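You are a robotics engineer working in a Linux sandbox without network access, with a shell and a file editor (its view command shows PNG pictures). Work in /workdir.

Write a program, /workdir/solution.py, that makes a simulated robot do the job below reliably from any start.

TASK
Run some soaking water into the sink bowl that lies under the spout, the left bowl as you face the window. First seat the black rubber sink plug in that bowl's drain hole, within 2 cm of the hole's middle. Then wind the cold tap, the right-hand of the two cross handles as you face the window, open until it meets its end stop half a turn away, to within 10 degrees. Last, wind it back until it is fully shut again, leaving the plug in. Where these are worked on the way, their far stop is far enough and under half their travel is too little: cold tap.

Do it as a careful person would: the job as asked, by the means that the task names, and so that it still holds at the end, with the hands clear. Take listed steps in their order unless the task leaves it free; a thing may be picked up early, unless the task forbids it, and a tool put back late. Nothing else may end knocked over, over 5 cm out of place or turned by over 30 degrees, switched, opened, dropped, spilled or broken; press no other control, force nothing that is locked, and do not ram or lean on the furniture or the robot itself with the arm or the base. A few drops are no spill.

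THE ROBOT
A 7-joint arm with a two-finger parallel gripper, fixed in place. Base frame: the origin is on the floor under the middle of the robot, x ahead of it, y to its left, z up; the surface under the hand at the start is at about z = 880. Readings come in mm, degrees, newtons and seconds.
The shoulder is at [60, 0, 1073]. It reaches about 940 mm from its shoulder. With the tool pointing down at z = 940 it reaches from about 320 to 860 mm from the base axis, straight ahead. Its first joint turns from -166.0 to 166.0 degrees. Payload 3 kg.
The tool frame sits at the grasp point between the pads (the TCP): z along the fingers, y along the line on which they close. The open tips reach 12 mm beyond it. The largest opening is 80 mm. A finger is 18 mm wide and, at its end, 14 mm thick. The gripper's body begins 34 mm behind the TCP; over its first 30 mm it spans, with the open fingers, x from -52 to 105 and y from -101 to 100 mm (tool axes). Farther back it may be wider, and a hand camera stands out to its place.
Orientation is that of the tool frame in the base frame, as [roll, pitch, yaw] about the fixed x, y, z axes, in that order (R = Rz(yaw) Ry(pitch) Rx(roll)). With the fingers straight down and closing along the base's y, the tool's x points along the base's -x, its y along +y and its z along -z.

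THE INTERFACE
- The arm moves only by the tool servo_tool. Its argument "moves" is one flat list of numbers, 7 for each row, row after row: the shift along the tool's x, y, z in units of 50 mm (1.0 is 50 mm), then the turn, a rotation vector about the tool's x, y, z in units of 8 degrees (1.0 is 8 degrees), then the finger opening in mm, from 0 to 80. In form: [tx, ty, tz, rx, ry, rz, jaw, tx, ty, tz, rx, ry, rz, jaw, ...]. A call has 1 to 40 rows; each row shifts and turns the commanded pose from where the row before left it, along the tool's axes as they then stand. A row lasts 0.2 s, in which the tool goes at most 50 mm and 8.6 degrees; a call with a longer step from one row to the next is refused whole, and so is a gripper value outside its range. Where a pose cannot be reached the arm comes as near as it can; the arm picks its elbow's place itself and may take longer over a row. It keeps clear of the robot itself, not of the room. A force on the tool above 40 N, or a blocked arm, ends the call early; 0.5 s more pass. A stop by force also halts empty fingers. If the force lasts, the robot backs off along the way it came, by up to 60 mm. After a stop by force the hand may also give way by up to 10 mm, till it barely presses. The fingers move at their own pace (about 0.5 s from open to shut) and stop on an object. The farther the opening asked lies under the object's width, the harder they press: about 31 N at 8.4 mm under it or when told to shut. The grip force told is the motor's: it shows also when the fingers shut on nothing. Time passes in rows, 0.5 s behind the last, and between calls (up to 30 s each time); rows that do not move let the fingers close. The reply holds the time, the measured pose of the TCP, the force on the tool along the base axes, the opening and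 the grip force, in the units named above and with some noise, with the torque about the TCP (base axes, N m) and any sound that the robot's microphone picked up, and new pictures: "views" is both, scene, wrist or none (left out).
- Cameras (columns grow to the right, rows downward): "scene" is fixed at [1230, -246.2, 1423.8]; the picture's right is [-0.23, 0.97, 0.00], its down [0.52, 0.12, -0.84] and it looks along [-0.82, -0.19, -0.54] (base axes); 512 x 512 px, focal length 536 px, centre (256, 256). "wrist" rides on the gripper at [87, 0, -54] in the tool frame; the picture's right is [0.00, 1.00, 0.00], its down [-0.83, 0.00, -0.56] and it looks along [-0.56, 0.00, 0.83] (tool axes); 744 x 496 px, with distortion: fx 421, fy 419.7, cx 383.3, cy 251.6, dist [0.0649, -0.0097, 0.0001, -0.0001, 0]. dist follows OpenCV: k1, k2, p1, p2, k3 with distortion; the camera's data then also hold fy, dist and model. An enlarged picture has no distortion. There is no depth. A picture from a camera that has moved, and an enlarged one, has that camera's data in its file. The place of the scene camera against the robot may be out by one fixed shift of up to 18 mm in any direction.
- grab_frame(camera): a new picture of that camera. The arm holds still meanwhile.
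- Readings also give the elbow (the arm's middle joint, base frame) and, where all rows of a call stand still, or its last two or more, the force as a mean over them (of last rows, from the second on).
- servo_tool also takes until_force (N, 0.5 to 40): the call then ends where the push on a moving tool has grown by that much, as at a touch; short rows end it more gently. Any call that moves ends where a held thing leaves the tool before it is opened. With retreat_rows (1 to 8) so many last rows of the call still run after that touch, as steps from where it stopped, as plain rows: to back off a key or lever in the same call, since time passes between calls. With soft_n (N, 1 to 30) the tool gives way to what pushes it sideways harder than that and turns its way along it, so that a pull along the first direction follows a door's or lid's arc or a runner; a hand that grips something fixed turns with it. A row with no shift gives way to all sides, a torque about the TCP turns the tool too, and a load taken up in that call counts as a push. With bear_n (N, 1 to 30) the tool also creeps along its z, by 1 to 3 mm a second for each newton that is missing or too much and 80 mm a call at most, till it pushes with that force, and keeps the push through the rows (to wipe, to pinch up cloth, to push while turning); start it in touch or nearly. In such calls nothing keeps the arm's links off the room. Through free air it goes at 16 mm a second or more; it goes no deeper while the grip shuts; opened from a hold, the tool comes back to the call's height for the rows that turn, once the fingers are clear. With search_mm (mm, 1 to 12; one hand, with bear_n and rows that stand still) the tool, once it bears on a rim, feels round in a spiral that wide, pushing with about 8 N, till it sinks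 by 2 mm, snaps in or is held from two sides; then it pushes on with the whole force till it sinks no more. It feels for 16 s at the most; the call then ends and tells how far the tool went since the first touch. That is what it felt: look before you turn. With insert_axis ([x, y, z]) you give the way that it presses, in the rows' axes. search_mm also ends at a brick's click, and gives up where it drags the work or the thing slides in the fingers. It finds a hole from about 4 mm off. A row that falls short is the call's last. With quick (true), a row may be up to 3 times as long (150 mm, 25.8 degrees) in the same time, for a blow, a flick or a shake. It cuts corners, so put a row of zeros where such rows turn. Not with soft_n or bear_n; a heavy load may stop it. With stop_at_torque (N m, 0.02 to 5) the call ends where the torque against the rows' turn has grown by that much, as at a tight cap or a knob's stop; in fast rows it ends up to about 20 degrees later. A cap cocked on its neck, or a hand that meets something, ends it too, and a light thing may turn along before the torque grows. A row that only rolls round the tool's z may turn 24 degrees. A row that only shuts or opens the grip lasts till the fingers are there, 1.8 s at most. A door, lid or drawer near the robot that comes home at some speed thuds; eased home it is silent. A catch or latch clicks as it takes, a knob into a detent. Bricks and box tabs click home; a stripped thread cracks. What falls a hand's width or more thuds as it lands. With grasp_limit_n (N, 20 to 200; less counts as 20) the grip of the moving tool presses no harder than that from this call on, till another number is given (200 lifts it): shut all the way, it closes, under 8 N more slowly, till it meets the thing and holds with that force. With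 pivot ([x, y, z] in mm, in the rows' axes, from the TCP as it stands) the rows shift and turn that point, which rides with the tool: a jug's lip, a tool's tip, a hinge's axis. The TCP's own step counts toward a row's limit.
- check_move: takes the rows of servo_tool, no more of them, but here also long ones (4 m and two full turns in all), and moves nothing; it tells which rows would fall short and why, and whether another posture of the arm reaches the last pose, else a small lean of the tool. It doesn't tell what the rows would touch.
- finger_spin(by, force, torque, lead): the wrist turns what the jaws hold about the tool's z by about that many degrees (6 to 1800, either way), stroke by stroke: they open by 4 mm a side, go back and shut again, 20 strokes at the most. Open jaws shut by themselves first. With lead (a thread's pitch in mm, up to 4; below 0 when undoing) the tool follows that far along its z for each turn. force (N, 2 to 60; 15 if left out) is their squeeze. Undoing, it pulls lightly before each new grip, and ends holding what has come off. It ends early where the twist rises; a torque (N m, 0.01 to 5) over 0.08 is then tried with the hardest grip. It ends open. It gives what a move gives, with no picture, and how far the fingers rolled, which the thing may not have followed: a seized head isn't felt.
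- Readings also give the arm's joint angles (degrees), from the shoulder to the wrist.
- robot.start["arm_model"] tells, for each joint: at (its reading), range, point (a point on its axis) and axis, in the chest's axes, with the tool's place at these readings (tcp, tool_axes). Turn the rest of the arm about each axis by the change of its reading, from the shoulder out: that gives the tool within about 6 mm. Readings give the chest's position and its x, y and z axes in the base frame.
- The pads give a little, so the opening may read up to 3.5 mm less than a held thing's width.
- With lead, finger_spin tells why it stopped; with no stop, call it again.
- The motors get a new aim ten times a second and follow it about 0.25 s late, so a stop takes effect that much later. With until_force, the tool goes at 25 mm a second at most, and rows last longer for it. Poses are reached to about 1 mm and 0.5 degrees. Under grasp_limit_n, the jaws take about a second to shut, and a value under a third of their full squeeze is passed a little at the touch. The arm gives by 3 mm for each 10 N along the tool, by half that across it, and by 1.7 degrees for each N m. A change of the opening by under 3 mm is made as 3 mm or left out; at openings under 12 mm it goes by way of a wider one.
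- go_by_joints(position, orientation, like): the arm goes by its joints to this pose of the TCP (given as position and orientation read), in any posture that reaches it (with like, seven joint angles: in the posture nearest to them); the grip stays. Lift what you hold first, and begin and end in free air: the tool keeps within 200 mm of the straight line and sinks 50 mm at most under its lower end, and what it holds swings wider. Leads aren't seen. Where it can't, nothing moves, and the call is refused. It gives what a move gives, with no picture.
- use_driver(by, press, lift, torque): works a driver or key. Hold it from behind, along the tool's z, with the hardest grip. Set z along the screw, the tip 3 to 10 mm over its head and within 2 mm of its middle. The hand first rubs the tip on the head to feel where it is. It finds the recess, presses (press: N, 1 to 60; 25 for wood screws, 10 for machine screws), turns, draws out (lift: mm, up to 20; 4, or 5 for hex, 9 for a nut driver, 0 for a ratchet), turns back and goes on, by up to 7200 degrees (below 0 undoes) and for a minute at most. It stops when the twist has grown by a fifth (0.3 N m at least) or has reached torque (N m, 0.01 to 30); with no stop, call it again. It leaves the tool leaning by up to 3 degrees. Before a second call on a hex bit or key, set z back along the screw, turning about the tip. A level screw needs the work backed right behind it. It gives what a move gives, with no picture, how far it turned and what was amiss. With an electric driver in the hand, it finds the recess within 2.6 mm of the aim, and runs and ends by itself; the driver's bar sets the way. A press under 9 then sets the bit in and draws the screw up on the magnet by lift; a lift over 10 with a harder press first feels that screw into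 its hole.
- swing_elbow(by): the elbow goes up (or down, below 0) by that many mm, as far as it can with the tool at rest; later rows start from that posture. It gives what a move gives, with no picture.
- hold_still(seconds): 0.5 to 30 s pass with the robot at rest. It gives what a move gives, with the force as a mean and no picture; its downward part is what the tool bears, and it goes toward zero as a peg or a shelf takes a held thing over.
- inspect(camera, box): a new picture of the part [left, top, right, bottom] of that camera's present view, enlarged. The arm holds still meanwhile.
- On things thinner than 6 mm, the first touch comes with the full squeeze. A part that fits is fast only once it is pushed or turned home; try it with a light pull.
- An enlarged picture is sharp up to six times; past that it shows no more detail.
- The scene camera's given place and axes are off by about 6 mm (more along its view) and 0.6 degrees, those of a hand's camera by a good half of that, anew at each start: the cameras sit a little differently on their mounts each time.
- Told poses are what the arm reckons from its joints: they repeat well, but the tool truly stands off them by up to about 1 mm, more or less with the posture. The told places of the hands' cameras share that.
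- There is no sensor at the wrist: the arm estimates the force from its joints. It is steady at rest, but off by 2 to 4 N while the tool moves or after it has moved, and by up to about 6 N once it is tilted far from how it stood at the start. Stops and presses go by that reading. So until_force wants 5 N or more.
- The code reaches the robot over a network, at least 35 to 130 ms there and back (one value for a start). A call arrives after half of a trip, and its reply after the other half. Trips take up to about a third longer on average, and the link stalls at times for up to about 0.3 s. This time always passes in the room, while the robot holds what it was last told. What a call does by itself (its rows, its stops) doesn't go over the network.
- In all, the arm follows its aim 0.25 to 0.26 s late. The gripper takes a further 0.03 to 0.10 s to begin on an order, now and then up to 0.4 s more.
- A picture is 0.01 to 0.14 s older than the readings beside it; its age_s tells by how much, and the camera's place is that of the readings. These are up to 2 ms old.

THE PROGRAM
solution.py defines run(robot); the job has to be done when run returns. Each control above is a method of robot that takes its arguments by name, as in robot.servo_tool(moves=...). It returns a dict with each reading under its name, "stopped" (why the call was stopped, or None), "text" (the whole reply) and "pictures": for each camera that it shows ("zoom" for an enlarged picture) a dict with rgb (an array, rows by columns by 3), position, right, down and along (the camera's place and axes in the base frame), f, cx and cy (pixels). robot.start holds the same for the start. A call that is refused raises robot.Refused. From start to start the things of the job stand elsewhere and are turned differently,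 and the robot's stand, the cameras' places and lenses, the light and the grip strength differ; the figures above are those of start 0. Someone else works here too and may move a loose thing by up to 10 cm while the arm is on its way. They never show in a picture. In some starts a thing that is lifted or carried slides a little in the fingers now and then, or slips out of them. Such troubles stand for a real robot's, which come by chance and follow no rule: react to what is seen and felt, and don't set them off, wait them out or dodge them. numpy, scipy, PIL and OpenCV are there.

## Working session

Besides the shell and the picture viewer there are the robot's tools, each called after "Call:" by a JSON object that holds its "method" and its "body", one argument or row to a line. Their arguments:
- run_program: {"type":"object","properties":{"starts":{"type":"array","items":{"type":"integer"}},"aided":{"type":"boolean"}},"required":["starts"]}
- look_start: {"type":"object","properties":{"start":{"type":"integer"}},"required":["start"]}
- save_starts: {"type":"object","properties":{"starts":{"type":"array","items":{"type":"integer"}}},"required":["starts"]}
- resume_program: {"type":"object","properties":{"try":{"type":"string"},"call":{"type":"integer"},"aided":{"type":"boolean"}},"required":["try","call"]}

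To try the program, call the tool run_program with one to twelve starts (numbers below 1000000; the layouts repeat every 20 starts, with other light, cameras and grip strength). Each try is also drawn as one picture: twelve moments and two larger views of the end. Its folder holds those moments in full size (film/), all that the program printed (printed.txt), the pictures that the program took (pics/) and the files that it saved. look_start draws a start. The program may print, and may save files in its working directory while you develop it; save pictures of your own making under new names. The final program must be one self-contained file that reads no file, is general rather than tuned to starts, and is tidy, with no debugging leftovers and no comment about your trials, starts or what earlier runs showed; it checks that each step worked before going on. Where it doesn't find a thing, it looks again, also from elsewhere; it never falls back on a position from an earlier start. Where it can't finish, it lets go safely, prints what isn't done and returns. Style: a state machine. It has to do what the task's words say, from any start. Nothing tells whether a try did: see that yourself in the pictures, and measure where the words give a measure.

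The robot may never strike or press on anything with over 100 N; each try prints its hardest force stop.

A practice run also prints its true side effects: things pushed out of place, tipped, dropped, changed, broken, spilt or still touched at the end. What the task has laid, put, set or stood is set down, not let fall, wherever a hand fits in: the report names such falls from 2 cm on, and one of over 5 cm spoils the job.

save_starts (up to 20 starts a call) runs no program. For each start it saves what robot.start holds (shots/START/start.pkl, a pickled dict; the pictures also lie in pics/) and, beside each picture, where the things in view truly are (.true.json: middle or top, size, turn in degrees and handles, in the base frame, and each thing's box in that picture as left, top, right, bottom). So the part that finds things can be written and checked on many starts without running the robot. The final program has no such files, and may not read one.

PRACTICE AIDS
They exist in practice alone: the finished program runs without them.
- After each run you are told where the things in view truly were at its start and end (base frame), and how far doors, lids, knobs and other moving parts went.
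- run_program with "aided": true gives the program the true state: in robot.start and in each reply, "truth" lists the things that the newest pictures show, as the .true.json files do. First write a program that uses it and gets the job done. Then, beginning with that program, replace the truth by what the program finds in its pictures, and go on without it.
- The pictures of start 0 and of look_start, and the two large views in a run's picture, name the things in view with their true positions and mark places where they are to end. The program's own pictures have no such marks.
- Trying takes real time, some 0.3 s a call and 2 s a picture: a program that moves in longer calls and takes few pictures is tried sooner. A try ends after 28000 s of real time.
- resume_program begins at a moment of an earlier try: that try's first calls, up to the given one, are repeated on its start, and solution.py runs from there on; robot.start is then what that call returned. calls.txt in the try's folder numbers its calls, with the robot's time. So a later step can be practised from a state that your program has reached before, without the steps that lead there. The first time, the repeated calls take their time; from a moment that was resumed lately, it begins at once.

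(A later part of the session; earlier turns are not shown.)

```bash
cd /workdir/dev/final; cat f_job.py
```

```text
# ---------------------------------------------------------------- the job

class State(Enum):
    LOCATE_SINK = auto()
    SURVEY = auto()
    FIND_PLUG = auto()
    HOVER = auto()
    CALIBRATE = auto()
    GRASP = auto()
    SHIFT_PLUG = auto()
    CARRY = auto()
    SEAT = auto()
    CHECK_PLUG = auto()
    FIND_TAP = auto()
    GRIP_TAP = auto()
    OPEN_TAP = auto()
    SHUT_TAP = auto()
    CHECK_TAP = auto()
    WITHDRAW = auto()
    RECOVER = auto()
    END = auto()


class Job:
    """Each state is a method of its name that returns the next state; Trouble leads to RECOVER."""

    MAX_VISITS = 30
    MAX_TROUBLES = 8

    def __init__(self, robot):
        self.robot = robot
        self.arm = Arm(robot)
        self.mount = np.zeros(6)
        self.landmarks = []
        self.surveyed = False
        self.plug = None            # the foot of the plug, where it was last seen
        self.grasp_rotation = None
        self.failed_rotations = []
        self.holding = None         # None, "plug" or "tap"
        self.pressed_home = False
        self.seated = False
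        self.tap = None             # the middle of the cold tap's cross
        self.wind_plan = None
        self.shut_angle = None      # of an arm of the cross, clockwise from the right
        self.opening = 0.0
        self.opened = False
        self.shut = True
        self.troubles = 0

    @property
    def sink(self):
        return self.arm.sink

    def run(self):
        state, visits = State.LOCATE_SINK, Counter()
        while state is not State.END:
            visits[state] += 1
            try:
                if visits[state] > self.MAX_VISITS:
                    raise Trouble("too many attempts")
                state = getattr(self, state.name.lower())()
            except (Trouble, self.robot.Refused) as trouble:
                print(f"{state.name}: {trouble}")
                self.troubles += 1
                state = State.END if self.troubles > self.MAX_TROUBLES + 1 else State.RECOVER
        self.report()

    def report(self):
        steps = {"the plug is not seated": self.seated, "the cold tap was not wound open to its stop": self.opened,
                 "the cold tap is not shut": self.shut}
        undone = [text for text, done in steps.items() if not done]
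        print("Not done: " + "; ".join(undone) + "." if undone else
              "Done: the plug is seated, and the cold tap was opened to its stop and shut again.")

    def look(self, camera="wrist"):
        picture = self.robot.grab_frame(camera=camera)["pictures"][camera]
        return View(picture, self.mount if camera == "wrist" else np.zeros(6))

    def look_over(self, v):
        """Looks down on the counter and the bowls from high up."""
        sink = self.sink
        rotation = tool_axes(-UP - 0.12 * sink.u, -sink.u)
        self.arm.travel(plan_pose(self.arm, sink.to_base([-420, v, 1340]), [rotation], "a place to look from")[1])
        return self.look()

    # The sink

    def locate_sink(self):
        """A first fix from the start pictures; failing that, from the camera turned to other sides."""
        fits = [spot_sink(View(picture)) for picture in self.robot.start["pictures"].values()]
        way = 1 if self.arm.q[6] < 0 else -1
        for angle in (75, 75, -225):
            if max(score for score, _ in fits) > 0.45:
                break
            self.arm.roll(way * angle, 15)
            fits.append(spot_sink(self.look()))
        score, sink = max(fits, key=lambda fit: fit[0])
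        if score < 0.3:
            raise Trouble("the sink is not in sight")
        self.arm.sink = sink
        return State.SURVEY

    def survey(self):
        """A close fix from over the counter, with both bowls in the picture."""
        ahead = self.sink.from_base(np.zeros(3))[1]
        for aside in (0, -150, 150):
            score, sink = spot_sink(self.look_over(np.clip(-125, ahead - 200, ahead + 200) + aside))
            if score > 0.5:
                self.surveyed = apart(sink.origin, self.sink.origin) < 100 and abs(wrap(sink.yaw - self.sink.yaw)) < 5
                self.arm.sink = sink
                return State.FIND_PLUG if self.surveyed else State.SURVEY
        raise Trouble("the bowls are not in sight")

    # The plug

    def see_plug(self, view, foot, half, allowed=None):
        """Looks for the plug near a foot point and notes where it is."""
        score, flange = spot_plug(view, foot + FLANGE_HEIGHT * UP, half, allowed)
        seen = score > 0.37
        if seen:
            self.plug = flange - FLANGE_HEIGHT * UP
        return seen

    def see_plug_anywhere(self, view):
        sink = self.sink
        return (self.see_plug(view, sink.to_base([-370, -125, TOP_Z]), 700, lambda at: sink.inside_rim(at) < 0)
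                or self.see_plug(view, sink.to_base([0, -125, FLOOR_Z]), 500, lambda at: sink.inside_rim(at) > 30))

    def find_plug(self):
        """Looks over the counter from three places, then into the bowls."""
        arm, sink = self.arm, self.sink
        arm.grip(80)
        for v in (-125, 100, -350):
            if self.see_plug_anywhere(self.look_over(v)):
                return State.HOVER
        for middle in BOWL_MIDDLES:
            for side in (1, -1):
                position = sink.to_base([-120, middle[1] - 30 * side, CARRY_Z + 50])
                rotations = [turn(UP, yaw) @ tool_axes(-UP, side * sink.v) for yaw in (-15, 0, 15)]
                arm.travel(plan_pose(arm, position, rotations, "a place over the bowl")[1])
                if self.see_plug(self.look(), sink.to_base([*middle, FLOOR_Z]), 260, lambda at: sink.inside_rim(at) > 30):
                    return State.HOVER
        raise Trouble("the plug is not in sight")

    def hover(self):
        """Brings the hand over the plug and looks whether it is still there."""
        aim = self.plug
        rotation, posture = plan_grasp(self.arm, aim + GRASP_HEIGHT * UP, self.failed_rotations)
        self.grasp_rotation = rotation
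        self.arm.go(aim + GRASP_HEIGHT * UP - PLUG_STAND_OFF * rotation[:, 2], rotation, posture)
        if not self.see_plug(self.look(), aim, 130):
            return self.try_again(State.FIND_PLUG)
        if apart(self.plug, aim) > 20:
            return State.HOVER
        return State.GRASP if self.landmarks or aim[2] < TOP_Z else State.CALIBRATE

    def try_again(self, state):
        """The next attempt at the plug comes from another side."""
        self.failed_rotations.append(self.grasp_rotation)
        return state

    def calibrate(self):
        """Sees the plug from three sides, which tells both its place and the error of the camera's mount."""
        arm, sightings = self.arm, []
        fans = [[arm.q + angle * np.eye(7)[6] for angle in angles] for angles in ((-70, 70, 0), (140, 70, 0), (-140, -70, 0))]
        for q in max(fans, key=lambda fan: min(min(arm.room(q), 5 * arm.chain.margin(q), 25) for q in fan)):
            arm.travel(q)
            view = self.look()
            if not self.see_plug(view, self.plug, 130):
                return self.try_again(State.HOVER)
            flange, radius, share = trace_disc(view, self.plug + FLANGE_HEIGHT * UP, LEVEL, FLANGE_RADIUS)
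            if share < 0.4:
                return self.try_again(State.HOVER)
            sightings.append(Sighting(view, flange, FLANGE_RADIUS / radius))
        landmarks = [(TOP_Z + FLANGE_HEIGHT, 0.7, sightings)]
        mount, flange, misfit = adjust(landmarks)
        if misfit > 4:
            return self.try_again(State.HOVER)
        self.mount, self.landmarks, self.plug = mount, landmarks, np.append(flange[:2], TOP_Z)
        return State.HOVER

    def grasp(self):
        """Lowers the fingers round the knob, watching that the plug stays put, and lifts it."""
        arm, aim, rotation = self.arm, self.plug, self.grasp_rotation
        knob = aim + GRASP_HEIGHT * UP
        arm.grip(45)
        arm.glide(knob - 25 * rotation[:, 2], rotation, step=15)
        if self.see_plug(self.look(), aim, 40) and apart(self.plug, aim) < 4:
            if arm.feel(knob, 10, step=5):
                arm.glide(arm.position - 2 * rotation[:, 2])
            if arm.position[2] < knob[2] + 8:
                arm.grip(0)
                self.holding = "plug"
                arm.glide(arm.position + (CARRY_Z - TOP_Z - GRASP_HEIGHT) * UP, step=10)
                if self.has_plug():
                    return State.CARRY if rotation[2, 2] < -0.999 else State.SHIFT_PLUG
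                self.let_go()
        arm.glide(knob - PLUG_STAND_OFF * rotation[:, 2], step=15)
        return self.try_again(State.HOVER)

    def has_plug(self):
        return 7 < self.arm.width < 22

    def keep_plug(self):
        if not self.has_plug():
            self.holding = None
            raise Trouble("the plug has left the fingers")

    def let_go(self):
        self.arm.grip(45)
        self.holding = None

    def put_down(self):
        """Lowers the plug until it stands, and lets it go there."""
        arm = self.arm
        ground = FLOOR_Z if self.sink.inside_rim(arm.position) > 0 else TOP_Z
        stand = np.append(arm.position[:2], ground + GRASP_HEIGHT)
        arm.feel(stand - 12 * UP, 7, step=5)
        self.let_go()
        self.plug = np.append(arm.position[:2], ground)
        arm.glide(arm.position + 45 * UP, step=15)

    def shift_plug(self):
        """Sets a plug taken with a leaning hand down where the hand can take it upright."""
        arm = self.arm
        position = self.sink.to_base([-340, 40, CARRY_Z])
        rotations = [turn(UP, yaw) @ self.grasp_rotation for yaw in range(0, 360, 20)]
        arm.convey(plan_pose(arm, position, rotations, "the counter")[1])
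        self.keep_plug()
        self.put_down()
        return State.HOVER

    def carry(self):
        """Takes the plug low over the counter to the left bowl, and finds the drain hole."""
        arm, sink = self.arm, self.sink
        rotation, posture = plan_seat(arm)
        if sink.inside_rim(arm.position) < 0:
            arm.convey(arm.posture_like(posture, sink.to_base([-320, 50, CARRY_Z]), rotation))
            self.keep_plug()
        for aside in (0, 40, 80):
            arm.convey(arm.posture_like(posture, sink.mouth(sink.origin) + aside * sink.v, rotation))
            self.keep_plug()
            if self.see_hole(60):
                return State.SEAT
        raise Trouble("the drain hole is not in sight")

    def see_hole(self, half):
        """Looks for the drain hole and pins the sink's frame to it."""
        view = self.look()
        score, hole = spot_hole(view, self.sink.to_base([0, 0, HOLE_Z]), half)
        hole, radius, share = trace_disc(view, hole, LEVEL, HOLE_RADIUS)
        seen = score > 0.45 and share > 0.45 and abs(radius - HOLE_RADIUS) < 1
        if seen:
            self.arm.sink = Sink(*hole[:2], self.sink.yaw)
        return seen

    def seat(self):
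        """Lowers the plug into the hole, feeling round if it lands on the collar, and presses it home."""
        arm, home = self.arm, SEAT_Z + GRASP_HEIGHT
        rotation, over = arm.rotation, self.sink.to_base([0, 0, home + 85])
        for position in self.sink.way_down(over)[1:] + [over]:
            arm.glide(position, rotation)
        self.keep_plug()
        self.see_hole(8)
        for offset in (0, 5, -5, 0):
            aim = self.sink.to_base([0, 0, home]) + offset * rotation[:, 0]
            arm.glide(aim + 16 * UP, rotation, step=20)
            self.keep_plug()
            if arm.feel(aim - 10 * UP, 7, step=2) and arm.position[2] < home + 4.5:
                break
        arm.feel(arm.position - 12 * UP, 22, step=1)
        self.pressed_home = abs(arm.position[2] - home) < 4.5
        self.let_go()
        arm.glide(self.sink.to_base([0, 0, home + 55]), rotation, step=15)
        return State.CHECK_PLUG

    def check_plug(self):
        seat = self.sink.to_base([0, 0, SEAT_Z])
        if not self.see_plug(self.look(), seat, 100):
            raise Trouble("the plug is not in sight at the drain")
        off = apart(self.plug, seat)
        if off < (8 if self.pressed_home else 3):
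            self.seated = True
            return State.FIND_TAP
        self.plug[2] = SEAT_Z if off < 6 else FLOOR_Z
        return State.HOVER

    # The tap

    def see_cross(self, near, half):
        """The sighting of the cross and the angle of one of its arms, or None."""
        view = self.look()
        score, middle, angle = spot_cross(view, near, self.sink.wall_axes, half)
        return (Sighting(view, middle, range_error=0.05), angle) if score > 0.45 else None

    def find_tap(self):
        """Sees the cross from three sides, further back if need be."""
        arm, near = self.arm, self.sink.to_base(COLD_TAP)
        for position in self.sink.way_down(arm.position)[:1]:
            arm.leave_bowl()
            arm.glide(position - 95 * self.sink.u + 105 * UP)
        rotation, posture = plan_wind(arm, near, 0, 0)
        for stand_off, half in ((TAP_STAND_OFF, 30), (TAP_STAND_OFF + 50, 60)):
            begin, seen = arm.posture_like(posture, near - stand_off * rotation[:, 2], rotation), []
            for angle in (-180, -90, 0):
                q = begin.copy()
                q[6] = max(q[6] + angle, arm.chain.low[6] + 5)
                arm.travel(q)
                seen.append(self.see_cross(near, half))
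            seen = [sight for sight in seen if sight]
            if len(seen) < 2:
                continue
            mount, middle, misfit = adjust(self.landmarks + [(COLD_TAP[2], 10, [sighting for sighting, _ in seen])])
            angles = seen[0][1] + wrap(np.array([angle for _, angle in seen]) - seen[0][1], 90)
            if misfit < 5 and np.ptp(angles) < 5:
                self.mount, self.tap = mount, middle
                if self.shut_angle is None:
                    self.shut_angle = angles.mean()
                self.note_opening(angles.mean())
                return State.GRIP_TAP
        raise Trouble("the cold tap is not in sight")

    def note_opening(self, angle):
        """The cross looks alike each quarter turn; the wrist's count tells which quarter it is in."""
        self.opening += wrap(self.shut_angle - angle - self.opening, 90)
        self.opening += 90 * (self.opening < -10)

    def grip_tap(self):
        arm = self.arm
        rotation, posture = plan_wind(arm, self.tap, self.shut_angle - self.opening, self.opening)
        arm.go(self.tap - TAP_STAND_OFF * rotation[:, 2], rotation, posture)
        arm.grip(62)
        arm.glide(self.tap - 30 * rotation[:, 2], rotation, step=15)
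        self.holding = "tap"
        arm.feel(self.tap, 10, step=5)
        if np.linalg.norm(arm.position - self.tap) > 6:
            raise Trouble("the fingers do not get round the cross")
        arm.grip(26)
        if not self.has_cross():
            raise Trouble("the fingers do not sit between the cross's arms")
        return State.SHUT_TAP if self.opened else State.OPEN_TAP

    def has_cross(self):
        return 30 < self.arm.width < 42

    def wind(self, goal):
        """Winds to the stop at this opening, harder if the tap is stiff before it; tells whether it got there."""
        arm, way = self.arm, 1 if goal > 0 else -1
        for torque in (0.8, 1.3, 1.8):
            stopped = False
            while not stopped and way * (goal - self.opening) > -12 and self.has_cross():
                before = arm.rotation
                stopped = arm.roll(-way * min(55, way * (goal - self.opening) + 15), 5, stop_at_torque=torque)
                turned = angle_about(before[:, 2], arm.rotation[:, 0], before[:, 0])
                self.opening += turned
                stopped = stopped or abs(turned) < 1
            if way * (goal - self.opening) < 3:
                return stopped and self.has_cross()
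        return False

    def open_tap(self):
        self.shut = False
        self.opened = self.wind(TAP_TRAVEL)
        if not self.opened:
            raise Trouble(f"the cold tap did not meet its stop, and is {self.opening:.0f} degrees open")
        self.look()
        self.look("scene")
        return State.SHUT_TAP

    def shut_tap(self):
        if not self.wind(0.0):
            raise Trouble(f"the cold tap did not meet its seat, and is {self.opening:.0f} degrees open")
        self.leave_tap()
        return State.CHECK_TAP

    def leave_tap(self):
        self.arm.grip(62)
        self.holding = None
        self.arm.glide(self.arm.position - TAP_STAND_OFF * self.arm.rotation[:, 2], step=15)

    def check_tap(self):
        """The cross has to stand as it did before it was opened."""
        seen = self.see_cross(self.tap, 10)
        if not seen:
            raise Trouble("the cold tap is not in sight")
        self.note_opening(seen[1])
        self.shut = self.opening < 4
        return State.WITHDRAW if self.shut else State.GRIP_TAP

    # The end, and troubles

    def withdraw(self):
        self.look_over(-125)
        self.look("scene")
        return State.END

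    def recover(self):
        """Lets go safely, then takes up the first step that is not done, while attempts are left."""
        arm = self.arm
        if self.holding == "tap":
            self.shut = self.wind(0.0) if self.has_cross() else self.shut
            self.leave_tap()
        elif self.holding == "plug" and self.has_plug():
            self.put_down()
        elif self.holding:
            self.let_go()
        if self.sink:
            arm.leave_bowl()
        if self.troubles >= self.MAX_TROUBLES or (self.opened and self.shut):
            return State.END
        if not self.surveyed:
            return State.SURVEY if self.sink else State.LOCATE_SINK
        return State.FIND_TAP if self.seated else State.FIND_PLUG


def run(robot):
    Job(robot).run()
```

```bash
cd /workdir/dev/final; cat c_vision.py
```

```text
# ---------------------------------------------------------------- vision

GREY = np.array([1, 1, 1], np.float32) / 3
REDNESS = np.array([1, -1, 0], np.float32)


class View:
    """A picture and its camera, with the error of the camera's mount (mm and degrees, camera axes) taken out."""

    def __init__(self, picture, mount=np.zeros(6)):
        self.picture = picture
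        self.told_position = np.array(picture["position"], float)
        self.told_axes = np.column_stack([picture["right"], picture["down"], picture["along"]])
        self.position, self.axes = self.mounted(mount)
        self.light = cv2.GaussianBlur(np.log(picture["rgb"].astype(np.float32) + 8), (0, 0), 0.6)

    def mounted(self, mount):
        return (self.told_position + self.told_axes @ mount[:3],
                self.told_axes @ Rot.from_rotvec(mount[3:], degrees=True).as_matrix())

    def sample(self, points, channel=GREY):
        """Log brightness at a 2-D array of points, and which of them the picture shows."""
        picture = self.picture
        local = (points - self.position) @ self.axes
        depth = np.maximum(local[..., 2], 1e-3)
        x, y = np.clip(local[..., 0] / depth, -1.6, 1.6), np.clip(local[..., 1] / depth, -1.6, 1.6)
        k1, k2, p1, p2, k3 = picture.get("dist", np.zeros(5))
        r2 = x * x + y * y
        gain = 1 + r2 * (k1 + r2 * (k2 + r2 * k3))
        column = picture["f"] * (x * gain + 2 * p1 * x * y + p2 * (r2 + 2 * x * x)) + picture["cx"]
        row = picture.get("fy", picture["f"]) * (y * gain + p1 * (r2 + 2 * y * y) + 2 * p2 * x * y) + picture["cy"]
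        height, width = self.light.shape[:2]
        shown = (local[..., 2] > 1) & (column > 1) & (column < width - 2) & (row > 1) & (row < height - 2)
        values = cv2.remap(self.light @ channel, np.float32(column), np.float32(row), cv2.INTER_LINEAR, borderMode=cv2.BORDER_REPLICATE)
        return values, shown

    def edges(self, grid, soft, channel=GREY, blur=1.0):
        """Gradients over a grid of points, as complex numbers whose length saturates at 1 beyond soft."""
        values, shown = self.sample(grid, channel)
        along_b, along_a = np.gradient(cv2.GaussianBlur(values, (0, 0), blur))
        slope = (along_a + 1j * along_b) * cv2.erode(np.uint8(shown), np.ones((5, 5), np.uint8))
        return slope / np.sqrt(np.abs(slope) ** 2 + soft ** 2)

    def cell(self, point):
        """A grid spacing that suits the picture's detail at this point."""
        return max(0.8, np.linalg.norm(point - self.position) / self.picture["f"])


def plane_grid(centre, axes, half, cell):
    steps = np.arange(-round(half / cell), round(half / cell) + 1) * cell
    a, b = np.meshgrid(steps, steps)
    return centre + a[..., None] * axes[:, 0] + b[..., None] * axes[:, 1]


def match(field, points, wanted, cell):
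    """For each cell of a field: its mean agreement with the wanted values at these offsets (all complex)."""
    reach = int(np.abs(points).max() / cell) + 2
    at = points / cell + reach * (1 + 1j)
    kernel = np.zeros((2 * reach + 1, 2 * reach + 1), complex)
    for row in (np.floor(at.imag), np.floor(at.imag) + 1):
        for column in (np.floor(at.real), np.floor(at.real) + 1):
            share = (1 - np.abs(at.imag - row)) * (1 - np.abs(at.real - column))
            np.add.at(kernel, (row.astype(int), column.astype(int)), wanted * share / len(points))
    return sum(cv2.filter2D(np.float32(part(field)), -1, np.float32(part(kernel)), borderType=cv2.BORDER_CONSTANT)
               for part in (np.real, np.imag))


def peak(score, grid, allowed):
    at = np.unravel_index(np.where(allowed, score, -1).argmax(), score.shape)
    return (float(score[at]) if allowed[at] else -1.0), grid[at]


def rings(radii):
    """Points on circles, and their outward normals."""
    rays = np.exp(1j * np.linspace(0, 2 * np.pi, 180, endpoint=False))
    return np.outer(radii, rays).ravel(), np.tile(rays, len(radii))


def sink_outline():
    """Points on the rims of the bowls and on the sink's front edge, and their normals, as u + iv."""
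    probes = 215 * np.exp(1j * np.linspace(0, 2 * np.pi, 480, endpoint=False))
    inner = BOWL_HALF - BOWL_CORNER
    core = np.clip(probes.real, -inner[0], inner[0]) + 1j * np.clip(probes.imag, -inner[1], inner[1])
    normals = (probes - core) / np.abs(probes - core)
    rims = [complex(*middle) + core + normals * BOWL_CORNER for middle in BOWL_MIDDLES]
    front = SINK_FRONT_U + 1j * np.linspace(-650, 400, 240)
    return np.concatenate([*rims, front]), np.concatenate([normals, normals, np.ones(len(front))])


def cross_outline():
    """Points on the outline of a cross handle's four arms, and their outward normals."""
    around = np.exp(1j * np.radians(np.arange(-130, 131, 5)))
    along = np.arange(13, 23, 0.6)
    side = along + 1j * (4 + (22 - along) / 4)
    points = np.concatenate([30 + 7.6 * around, side, side.conj()])
    normals = np.concatenate([around, np.full(len(side), 1j), np.full(len(side), -1j)])
    quarters = 1j ** np.arange(4)
    return np.outer(quarters, points).ravel(), np.outer(quarters, normals).ravel()


def match_sink(view, centre, half, cell, yaws):
    grid = plane_grid(np.array([centre[0], centre[1], TOP_Z]), LEVEL, half + 750, cell)
    field = view.edges(grid, 0.015 * cell) ** 2
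    points, normals = sink_outline()
    near = np.abs(grid[..., :2] - centre[:2]).max(axis=-1) <= half
    fits = []
    for yaw in yaws:
        spin = np.exp(1j * np.radians(yaw))
        in_front = grid[..., 0] * spin.real + grid[..., 1] * spin.imag > -COUNTER_U
        score, place = peak(match(field, points * spin, (normals * spin) ** 2, cell), grid, near & in_front)
        fits.append((score, Sink(*place[:2], yaw)))
    return max(fits, key=lambda fit: fit[0])


def spot_sink(view):
    """The best place of the sink's outline in a picture: (score up to 1, Sink)."""
    _, rough = match_sink(view, np.zeros(3), 1000, 10.0, np.arange(-180, 180, 2.0))
    return match_sink(view, rough.origin, 24, 3.0, rough.yaw + np.arange(-2, 2.1, 0.4))


def spot_plug(view, centre, half, allowed=None):
    """The best upright plug near centre, a plain round flange under a round knob: (score up to 1, flange's middle)."""
    cell = view.cell(centre)
    grid = plane_grid(centre, LEVEL, half + FLANGE_RADIUS + 5, cell)

    def roundness(height, radii, soft):
        points, normals = rings(radii)
        return match(view.edges(grid + (height - FLANGE_HEIGHT) * UP, soft) ** 2, points, normals ** 2, cell)

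    flange, knob = roundness(FLANGE_HEIGHT, [FLANGE_RADIUS], 0.04), roundness(KNOB_HEIGHT, [9.0, 10.5], 0.06)
    pattern = match(np.abs(view.edges(grid, 0.12)) ** 2, rings(np.arange(14, 24))[0], 1, cell)
    near = np.linalg.norm(grid - centre, axis=-1) <= half
    return peak(0.65 * flange + 0.35 * knob - 3 * pattern ** 2, grid, near & (allowed(grid) if allowed else True))


def spot_hole(view, centre, half):
    """The best drain near centre, a dark hole inside steel rings: (score up to 1, hole's middle)."""
    cell = view.cell(centre)
    grid = plane_grid(centre, LEVEL, half + 45, cell)
    collar, normals = rings(HOLE_RADIUS + np.array([4, 6, 8, 13, 16]))
    score = match(view.edges(grid + (FLOOR_Z - HOLE_Z) * UP, 0.04) ** 2, collar, normals ** 2, cell)
    score += match(view.edges(grid, 0.04), *rings(HOLE_RADIUS + np.array([-1.5, -0.5, 0.5])), cell)
    return peak(score / 2, grid, np.linalg.norm(grid - centre, axis=-1) <= half)


def spot_cross(view, centre, axes, half):
    """The best cross handle in the plane of axes near centre: (score up to 1, middle, angle of an arm)."""
    points, normals = cross_outline()
    angles = np.arange(0, 90, 3.0)
    for cell, reach in ((1.0, half), (0.4, 3)):
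        grid = plane_grid(centre, axes, reach + 42, cell)
        red, grey = view.edges(grid, 0.01 * cell, REDNESS, 1 / cell), view.edges(grid, 0.04 * cell, GREY, 0.6 / cell) ** 2
        near = np.linalg.norm(grid - centre, axis=-1) <= reach
        fits = []
        for angle in angles:
            spin = np.exp(1j * np.radians(angle))
            score = match(red, points * spin, -normals * spin, cell) + match(grey, points * spin, (normals * spin) ** 2, cell)
            fits.append((*peak(score / 2, grid, near), angle))
        score, centre, angle = max(fits, key=lambda fit: fit[0])
        angles = angle + np.arange(-3, 3.1, 0.5)
    return score, centre, angle


def trace_disc(view, centre, axes, radius):
    """Fits a circle to the rim of a dark disc near centre: (middle, radius, share of the rim that fits)."""
    angles = np.linspace(0, 2 * np.pi, 120, endpoint=False)
    model = np.column_stack([np.cos(angles), np.sin(angles), np.ones(len(angles))])
    for band in (3.0, 1.8):
        radii = radius + np.arange(-band - 2, band + 2, 0.1)
        values, shown = view.sample(centre + radii[None, :, None] * (model[:, :2] @ axes[:, :2].T)[:, None, :])
        grey = cv2.GaussianBlur(np.exp(values), (0, 0), 3, sigmaY=0.6)
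        rise = np.gradient(grey / grey.mean(axis=1, keepdims=True), 0.1, axis=1)[:, 20:-20]
        found, seen = radii[20:-20][rise.argmax(axis=1)], shown.all(axis=1) & (rise.max(axis=1) > 0.02)
        fit = np.array([0.0, 0.0, radius])
        for scale in (3, 2, 1, 1, 0.6, 0.6, 0.4, 0.4):
            weight = seen / (1 + ((found - model @ fit) / scale) ** 2)
            fit = fit + np.linalg.lstsq(model * weight[:, None], (found - model @ fit) * weight, rcond=None)[0]
        share = float(np.mean(seen & (np.abs(found - model @ fit) < 0.75 * view.cell(centre))))
        centre, radius = centre + axes[:, :2] @ fit[:2], fit[2]
    return centre, radius, share


class Sighting:
    """Where the hand camera saw a landmark, in its own axes; scale is the true size over the apparent one."""

    def __init__(self, view, point, scale=1.0, range_error=0.01):
        self.view = view
        self.local = (point - view.position) @ view.axes * scale
        reach = np.linalg.norm(self.local)
        along = np.outer(self.local, self.local) / reach ** 2
        self.weight = (np.eye(3) - along) / (0.2 + 0.001 * reach) + along / (range_error * reach)

    def misfit(self, mount, place):
        position, axes = self.view.mounted(mount)
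        return self.weight @ ((place - position) @ axes - self.local)


def adjust(landmarks):
    """Fits the camera's mount to landmarks, each (height, its spread, sightings).

    Gives the mount, the last landmark's place and its worst misfit in standard deviations.
    """
    def misfits(x):
        return [[sighting.misfit(x[:6], place) for sighting in sightings]
                for (_, _, sightings), place in zip(landmarks, x[6:].reshape(-1, 3))]

    def residuals(x):
        heights = [(z - height) / spread for (height, spread, _), z in zip(landmarks, x[8::3])]
        return np.concatenate([x[:6] / MOUNT_SPREAD, heights, *map(np.ravel, misfits(x))])

    firsts = [sightings[0] for _, _, sightings in landmarks]
    x = least_squares(residuals, np.concatenate([np.zeros(6), *[s.view.position + s.view.axes @ s.local for s in firsts]])).x
    return x[:6], x[-3:], np.linalg.norm(misfits(x)[-1], axis=1).max()
```

```bash
cd /workdir/runs/010_start108; ls; cat log.txt; cat printed.txt; cat calls.txt | head -60
```

```text
calls.txt
film
film.png
log.txt
pics
printed.txt
solution.py
    spot_sink 0.7 [777.  51.   0.] -0.8
    spot_sink 0.55 [777.  74.   0.] 0.4
LOCATE_SINK -> SURVEY t 0.0 [-418.6  240.4 1260.7] w 80.0 q [ 41. -24.   2. 115.   1.  88.  44.]
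    spot_sink 0.73 [777.  76.   0.] -0.0
SURVEY -> FIND_PLUG t 6.8 [-421.4 -143.6 1340.3] w 80.0 q [ 35. -41. -25. 109. -16. 115.  11.]
    grip 80 None [-421.7 -144.4 1340.2] F [-0.5, 1.0, 1.6] T [-0.32, 0.14, 0.07] w 80.0 0.0
    spot_plug 0.95 [289.7 -91.9 889. ]
FIND_PLUG -> HOVER t 12.1 [-419.8 -124.8 1340.3] w 80.0 q [ 33. -40. -23. 110. -14. 114.  11.]
    plan_seat [  0.    0.  -57.3] [ 5. 54.  2. 81. -2. 44. 89.]
    plan_grasp [-13.8   5.5 -55.3] [ 43. -82. -78. 165. -65.  95.  51.]
    spot_plug 0.86 [288.9 -95.1 889. ]
HOVER -> CALIBRATE t 15.6 [-470.9 -174.6  975.6] w 80.0 q [ 46. -78. -65. 159. -52.  97.  50.]
    spot_plug 0.55 [ 287.3 -102.3  889. ]
    trace_disc [ 287.4 -101.9  889. ] 27.4 0.72
    spot_plug 0.71 [286.5 -95.9 889. ]
    trace_disc [285.9 -97.3 889. ] 27.5 0.99
    spot_plug 0.86 [288.9 -95.1 889. ]
    trace_disc [288.5 -94.4 889. ] 27.2 1.0
    adjust [-3.   1.4  2.8 -0.1 -0.1  0. ] [289.3 -98.2 888.9] 0.7
CALIBRATE -> HOVER t 28.0 [-470.3 -174.5  976. ] w 80.0 q [ 46. -78. -65. 159. -52.  97.  50.]
    plan_seat [  0.    0.  -57.3] [ 5. 54.  2. 81. -2. 44. 89.]
    plan_grasp [-13.6   5.8 -55.3] [ 42. -82. -78. 165. -65.  95.  51.]
    spot_plug 0.87 [289.3 -99.  889. ]
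HOVER -> GRASP t 29.5 [-471.2 -181.5  976. ] w 80.0 q [ 45. -79. -66. 159. -52.  98.  50.]
    grip 45 None [-471.3 -181.8  976. ] F [-1.5, 0.9, 1.3] T [-0.01, -0.03, 0.05] w 44.9 0.0
    spot_plug 0.15 [277.3 -86.2 889. ]
GRASP -> HOVER t 33.8 [-470.8 -182.7  975.2] w 44.9 q [ 45. -79. -66. 158. -52.  98.  49.]
    plan_seat [  0.    0.  -57.3] [ 5. 54.  2. 81. -2. 44. 89.]
    plan_grasp [-13.6   5.9 -55.3] [ 42. -82. -78. 165. -65.  95.  51.]
    spot_plug 0.64 [358.9 -43.  889. ]
HOVER -> HOVER t 35.0 [-471.1 -182.9  975.4] w 44.9 q [ 45. -79. -66. 159. -52.  98.  49.]
    plan_seat [  0.    0.  -57.3] [ 5. 54.  2. 81. -2. 44. 89.]
    plan_grasp [  0.    0.  -57.3] [ 53. -66. -75. 167. -70.  70.  99.]
    spot_plug 0.82 [358.9 -44.6 889. ]
HOVER -> GRASP t 37.4 [-418.  -118.7  978.4] w 44.9 q [ 49. -67. -60. 164. -55.  76.  94.]
    grip 45 None [-418.2 -118.9  978.3] F [-0.1, -1.1, 1.4] T [-0.05, -0.05, 0.16] w 44.9 0.0
    spot_plug 0.55 [357.3 -43.  889. ]
    feel  False [-417.8 -121.2  908.4] F [-1.8, -1.0, 1.0] T [0.06, -0.13, 0.23] w 44.9 0.0
    grip 0 None [-417.5 -121.1  908.4] F [-0.6, -1.6, 0.5] T [0.11, -0.04, 0.2] w 12.9 27.2
GRASP -> CARRY t 44.5 [-417.9 -120.8  945.8] w 12.5 q [ 48. -64. -65. 166. -60.  70.  95.]
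    plan_seat [  0.    0.  -57.3] [ 5. 54.  2. 81. -2. 44. 89.]
!!! STOP 48.3 [-341.8  -46.   944.9] 0.0 the held thing left the tool; the commanded pose is now the measured one
    grip 45 None [-341.8  -46.1  944.9] F [-0.2, -0.2, 1.3] T [0.1, 0.11, 0.16] w 44.9 0.0
RECOVER -> FIND_PLUG t 49.9 [-341.8  -46.1  944.9] w 44.9 q [ 21. -19. -18. 159.  -9.  39.  88.]
    grip 80 None [-341.8  -46.1  944.9] F [-0.3, -0.2, 1.3] T [0.09, 0.09, 0.15] w 80.0 0.1
    spot_plug 0.86 [399.5  55.1 889. ]
FIND_PLUG -> HOVER t 54.9 [-419.8 -125.1 1339.7] w 80.0 q [ 16. -37. -14. 110.  -8. 112.   2.]
    plan_seat [  0.    0.  -57.3] [ 5. 54.  2. 81. -2. 44. 89.]
    plan_grasp [  0.    0.  -57.3] [ 22. -18. -14. 166.  -8.  32.  75.]
    spot_plug 0.85 [396.3  51.1 889. ]
HOVER -> GRASP t 59.6 [-377.5  -21.1  978.3] w 80.0 q [ 22. -29. -14. 162.  -9.  47.  76.]
    grip 45 None [-377.4  -21.1  977.6] F [1.6, 0.0, 1.2] T [0.04, 0.13, 0.25] w 44.9 0.0
    spot_plug 0.57 [396.3  51.1 889. ]
    feel  False [-380.7  -24.8  908.1] F [-1.9, -1.4, 2.3] T [0.08, -0.26, 0.23] w 44.9 0.1
    grip 0 None [-380.3  -25.   908.3] F [-1.8, -0.1, 2.3] T [-0.12, -0.14, 0.21] w 12.9 28.5
GRASP -> CARRY t 66.9 [-380.5  -25.   945.5] w 12.9 q [ 20. -25. -14. 165.  -9.  40.  75.]
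    plan_seat [  0.    0.  -57.3] [ 5. 54.  2. 81. -2. 44. 89.]
    spot_hole 0.6 [776.2  60.8 740. ]
    trace_disc [776.8  60.2 740. ] 22.9 0.72
CARRY -> SEAT t 71.4 [-74.9  66.2 944.8] w 12.5 q [ 10.  26.   1. 102.  -1.  52.  93.]
    spot_hole 0.62 [773.6  61.8 740. ]
    trace_disc [775.1  61.  740. ] 23.0 0.64
    feel  True [  0.1  -0.  767.2] F [-0.9, -1.5, 1.9] T [0.11, 0.05, 0.32] w 12.9 28.1
    feel  False [  1.6  -0.  765.8] F [-6.3, -2.1, 17.7] T [0.02, 0.18, 0.36] w 12.9 27.8
    grip 45 None [  1.4  -0.1 765.7] F [-0.5, -2.3, 1.3] T [0.07, 0.09, 0.26] w 44.9 0.1
SEAT -> CHECK_PLUG t 85.8 [  0.2   0.1 820.7] w 44.9 q [ 6. 48. -1. 84.  1. 48. 86.]
    spot_plug 0.6 [775.1  61.  747. ]
CHECK_PLUG -> FIND_TAP t 85.8 [  0.2   0.1 820.7] w 44.9 q [ 6. 48. -1. 84.  1. 48. 86.]
    plan_wind [57.3  0.   0. ] [ -4.  36. -12.  90. 159.  39.  69.]
    spot_cross 0.76 [ 864.1 -169.  1049.4] 65.5
    spot_cross 0.82 [ 864.1 -169.  1048.4] 65.5
    spot_cross 0.82 [ 864.1 -168.6 1049. ] 66.0
    adjust [-3.   1.4  2.8 -0.1 -0.1  0. ] [ 863.4 -168.7 1049. ] 0.8
FIND_TAP -> GRIP_TAP t 113.9 [ -11.2 -230.  1049. ] w 44.9 q [ -8.  20.  -9. 115. 158.  48.  64.]
    plan_wind [57.3  0.   0. ] [ -3.  36. -13.  90. 159.  39.  45.]
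    grip 62 None [ -11.7 -229.9 1049.4] F [2.5, 0.3, -1.8] T [-0.28, 0.19, 0.4] w 62.0 0.0
    feel  False [  88.1 -230.  1049.2] F [1.7, 2.3, -0.7] T [-0.54, 0.12, 0.0] w 62.0 0.1
    grip 26 None [  88.2 -229.  1048.6] F [2.0, 3.7, -1.1] T [-0.46, 0.1, 0.23] w 35.1 25.6
GRIP_TAP -> OPEN_TAP t 130.6 [  88.2 -229.  1048.6] w 35.1 q [ -4.  36. -11.  90. 158.  38.  44.]
    roll -55 False [  88.2 -229.  1048.7] F [-0.7, 3.6, -1.5] T [-0.56, -0.13, -0.1] w 35.1 25.7
    roll -55 False [  88.2 -229.1 1048.8] F [-1.8, 5.5, -1.4] T [-0.6, 0.51, 0.18] w 35.1 26.1
    roll -55 False [  88.2 -229.  1048.8] F [1.4, 6.2, 0.9] T [-0.44, 0.62, 0.04] w 35.1 25.6
    roll -30.400101721429223 True [  88.2 -229.1 1048.7] F [-0.1, 1.4, 1.2] T [-0.23, 0.18, 0.41] w 35.1 25.5
    wind True 179.8
OPEN_TAP -> SHUT_TAP t 141.1 [  88.2 -229.1 1048.7] w 35.1 q [  20.   43.  -42.   92.  163.   44. -120.]
    roll 55 False [  88.2 -229.  1048.7] F [0.8, 1.1, 1.1] T [-0.53, 0.44, 0.36] w 35.1 25.6
    roll 55 False [  88.3 -229.  1048.7] F [2.7, 1.0, -1.1] T [-0.55, -0.23, -0.07] w 35.1 25.9
    roll 55 False [  88.3 -229.  1048.6] F [1.5, 0.1, -0.6] T [-0.43, 0.21, -0.07] w 35.1 25.9
    roll 29.799810038075826 True [  88.3 -229.  1048.6] F [-1.3, 0.1, 2.1] T [-0.53, 0.4, 0.19] w 35.1 26.0
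    wind True -0.5
    grip 62 None [  88.3 -229.  1048.6] F [-1.2, 0.3, 1.8] T [-0.35, 0.52, 0.06] w 62.0 0.1
SHUT_TAP -> CHECK_TAP t 155.1 [ -12.3 -229.4 1048.4] w 62.0 q [-20.  20.   4. 114. 157.  46.  36.]
    spot_cross 0.81 [ 863.4 -168.7 1049.6] 66.0
CHECK_TAP -> WITHDRAW t 155.1 [ -12.3 -229.4 1048.4] w 62.0 q [-20.  20.   4. 114. 157.  46.  36.]
WITHDRAW -> END t 161.7 [-420.3 -124.7 1340.4] w 62.0 q [-14. -35.   2. 110.  -1. 111. -13.]
CARRY: the arm was stopped on its way
Done: the plug is seated, and the cold tap was opened to its stop and shut again.
1 6.8 s go_by_joints
2 6.9 s grab_frame
3 11.2 s servo_tool
4 12.1 s go_by_joints
5 12.1 s grab_frame
6 15.6 s go_by_joints
7 15.7 s grab_frame
8 17.6 s go_by_joints
9 19.6 s go_by_joints
10 21.4 s go_by_joints
11 21.4 s grab_frame
12 23.1 s go_by_joints
13 24.6 s go_by_joints
14 24.7 s grab_frame
15 26.5 s go_by_joints
16 28.0 s go_by_joints
17 28.1 s grab_frame
18 29.5 s go_by_joints
19 29.5 s grab_frame
20 31.0 s servo_tool
21 32.5 s servo_tool
22 32.5 s grab_frame
23 33.8 s servo_tool
24 35.0 s go_by_joints
25 35.0 s grab_frame
26 37.4 s go_by_joints
27 37.5 s grab_frame
28 38.8 s servo_tool
29 40.1 s servo_tool
30 40.2 s grab_frame
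31 41.8 s servo_tool
32 43.2 s servo_tool
33 44.5 s servo_tool
34 46.2 s go_by_joints
35 48.3 s go_by_joints
36 49.9 s servo_tool
37 51.3 s servo_tool
38 53.1 s go_by_joints
39 54.9 s go_by_joints
40 55.0 s grab_frame
41 58.0 s go_by_joints
42 59.6 s go_by_joints
43 59.7 s grab_frame
44 61.1 s servo_tool
45 62.3 s servo_tool
46 62.4 s grab_frame
47 64.2 s servo_tool
48 65.6 s servo_tool
49 66.9 s servo_tool
50 68.5 s go_by_joints
51 69.9 s go_by_joints
52 71.4 s go_by_joints
53 71.5 s grab_frame
54 73.1 s servo_tool
55 74.0 s servo_tool
56 74.3 s grab_frame
57 75.7 s servo_tool
58 78.6 s servo_tool
59 81.8 s servo_tool
60 83.7 s servo_tool
```

```bash
cd /workdir; grep -l "held thing left" runs/*/log.txt 2>/dev/null; grep -h "!!!" runs/0{08,09,10}*/log.txt | cut -c1-220; ls runs/010_start115/pics runs/010_start108/pics | head -80; cat dev/mont.py; cat dev/lib.py; cat dev/ed.py
```

```text
runs/010_start108/log.txt
!!! STOP 48.3 [-341.8  -46.   944.9] 0.0 the held thing left the tool; the commanded pose is now the measured one
runs/010_start108/pics:
000_scene.json
000_scene.png
000_wrist.json
000_wrist.png
003_wrist.json
003_wrist.png
007_wrist.json
007_wrist.png
009_wrist.json
009_wrist.png
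014_wrist.json
014_wrist.png
018_wrist.json
018_wrist.png
021_wrist.json
021_wrist.png
024_wrist.json
024_wrist.png
027_wrist.json
027_wrist.png
031_wrist.json
031_wrist.png
033_wrist.json
033_wrist.png
037_wrist.json
037_wrist.png
049_wrist.json
049_wrist.png
053_wrist.json
053_wrist.png
057_wrist.json
057_wrist.png
065_wrist.json
065_wrist.png
069_wrist.json
069_wrist.png
078_wrist.json
078_wrist.png
089_wrist.json
089_wrist.png
092_wrist.json
092_wrist.png
096_wrist.json
096_wrist.png
109_wrist.json
109_wrist.png
110_scene.json
110_scene.png
118_wrist.json
118_wrist.png
123_wrist.json
123_wrist.png
124_scene.json
124_scene.png

runs/010_start115/pics:
000_scene.json
000_scene.png
000_wrist.json
000_wrist.png
003_wrist.json
003_wrist.png
006_wrist.json
006_wrist.png
010_wrist.json
010_wrist.png
015_wrist.json
015_wrist.png
017_wrist.json
017_wrist.png
022_wrist.json
022_wrist.png
026_wrist.json
026_wrist.png
031_wrist.json
031_wrist.png
035_wrist.json
035_wrist.png
038_wrist.json
import sys,cv2,numpy as np
def mont(files,out,n=3,w=620,h=None):
    ims=[cv2.imread(f) if isinstance(f,str) else f for f in files]
    h=h or int(w*2/3); L=[]
    for f,im in zip(files,ims):
        s=min(w/im.shape[1],h/im.shape[0]); im=cv2.resize(im,None,fx=s,fy=s,interpolation=cv2.INTER_AREA)
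        c=np.zeros((h,w,3),np.uint8); c[:min(h,im.shape[0]),:min(w,im.shape[1])]=im[:h,:w]
        if isinstance(f,str): cv2.putText(c,f.split('/')[-1][:-4],(5,18),0,.55,(0,255,0),1)
        L.append(c)
    while len(L)%n: L.append(L[0]*0)
    cv2.imwrite(out,np.vstack([np.hstack(L[i:i+n]) for i in range(0,len(L),n)]))
if __name__=='__main__': mont(sys.argv[3:],'/workdir/dev/m.png',int(sys.argv[1]),int(sys.argv[2]))
import pickle, json, numpy as np, cv2
def load(i):
    s=pickle.load(open(f'/workdir/shots/{i}/start.pkl','rb'))
    t={x['name']:x for x in json.load(open(f'/workdir/shots/{i}/pics/000_wrist.true.json'))['things']}
    t.update({x['name']:x for x in json.load(open(f'/workdir/shots/{i}/pics/000_scene.true.json'))['things']})
    return s,t
def frame(t):
    h=t['left bowl plug hole']; a=np.radians(h['yaw']+90)
    R=np.array([[np.cos(a),-np.sin(a),0],[np.sin(a),np.cos(a),0],[0,0,1]])
    return np.array([h['top'][0],h['top'][1],0.]),R
def project(p,P):
    d=np.asarray(P,float)-p['position']
    z=d@p['along']; x=(d@p['right'])/z; y=(d@p['down'])/z
    if 'dist' in p:
        k1,k2,p1,p2,k3=p['dist']; r2=x*x+y*y
        g=1+k1*r2+k2*r2*r2+k3*r2**3
        bad=(r2>2.0)|(z<=0)
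        x,y=x*g+2*p1*x*y+p2*(r2+2*x*x),y*g+p1*(r2+2*y*y)+2*p2*x*y
        x=np.where(bad,-9,x)
    return np.stack([p['f']*x+p['cx'],p.get('fy',p['f'])*y+p['cy']],-1)
def rect(p,o,R,z,u=(-500,300),v=(-700,600),s=1.0):
    U,V=np.meshgrid(np.arange(u[1],u[0],-s),np.arange(v[1],v[0],-s),indexing='ij')
    P=o+U[...,None]*R[:,0]+V[...,None]*R[:,1]+np.array([0,0,z])
    q=project(p,P).astype(np.float32)
    return cv2.remap(p['rgb'],q[...,0],q[...,1],cv2.INTER_LINEAR)
def loadpic(path):
    p=json.load(open(path[:-4]+'.json'))
    for k in ('position','right','down','along','dist'):
        if k in p: p[k]=np.array(p[k],float)
    p['rgb']=cv2.imread(path)[:,:,::-1].copy(); return p
import glob
def datasets():
    for d in sorted(glob.glob('/workdir/runs/00[56]_*/data.pkl')):
        yield d.split('/')[-2], pickle.load(open(d,'rb'))
def sub(f,a,b):
    s=open('/workdir/dev/final/'+f).read(); assert s.count(a)==1,(f,a,s.count(a)); open('/workdir/dev/final/'+f,'w').write(s.replace(a,b))
def block(f,start,end,new):
    s=open('/workdir/dev/final/'+f).read(); i=s.index(start); j=s.index(end,i+1) if end else len(s)
    open('/workdir/dev/final/'+f,'w').write(s[:i]+new+s[j:])
```

```bash
cd /workdir; files=""; for s in 115 116 117 118 119 120; do f=$(ls runs/010_start$s/pics/*_wrist.png | tail -1); cp $f /tmp/end_$s.png; files="$files /tmp/end_$s.png"; done; python dev/mont.py 3 620 $files
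```

```text
(no output)
```

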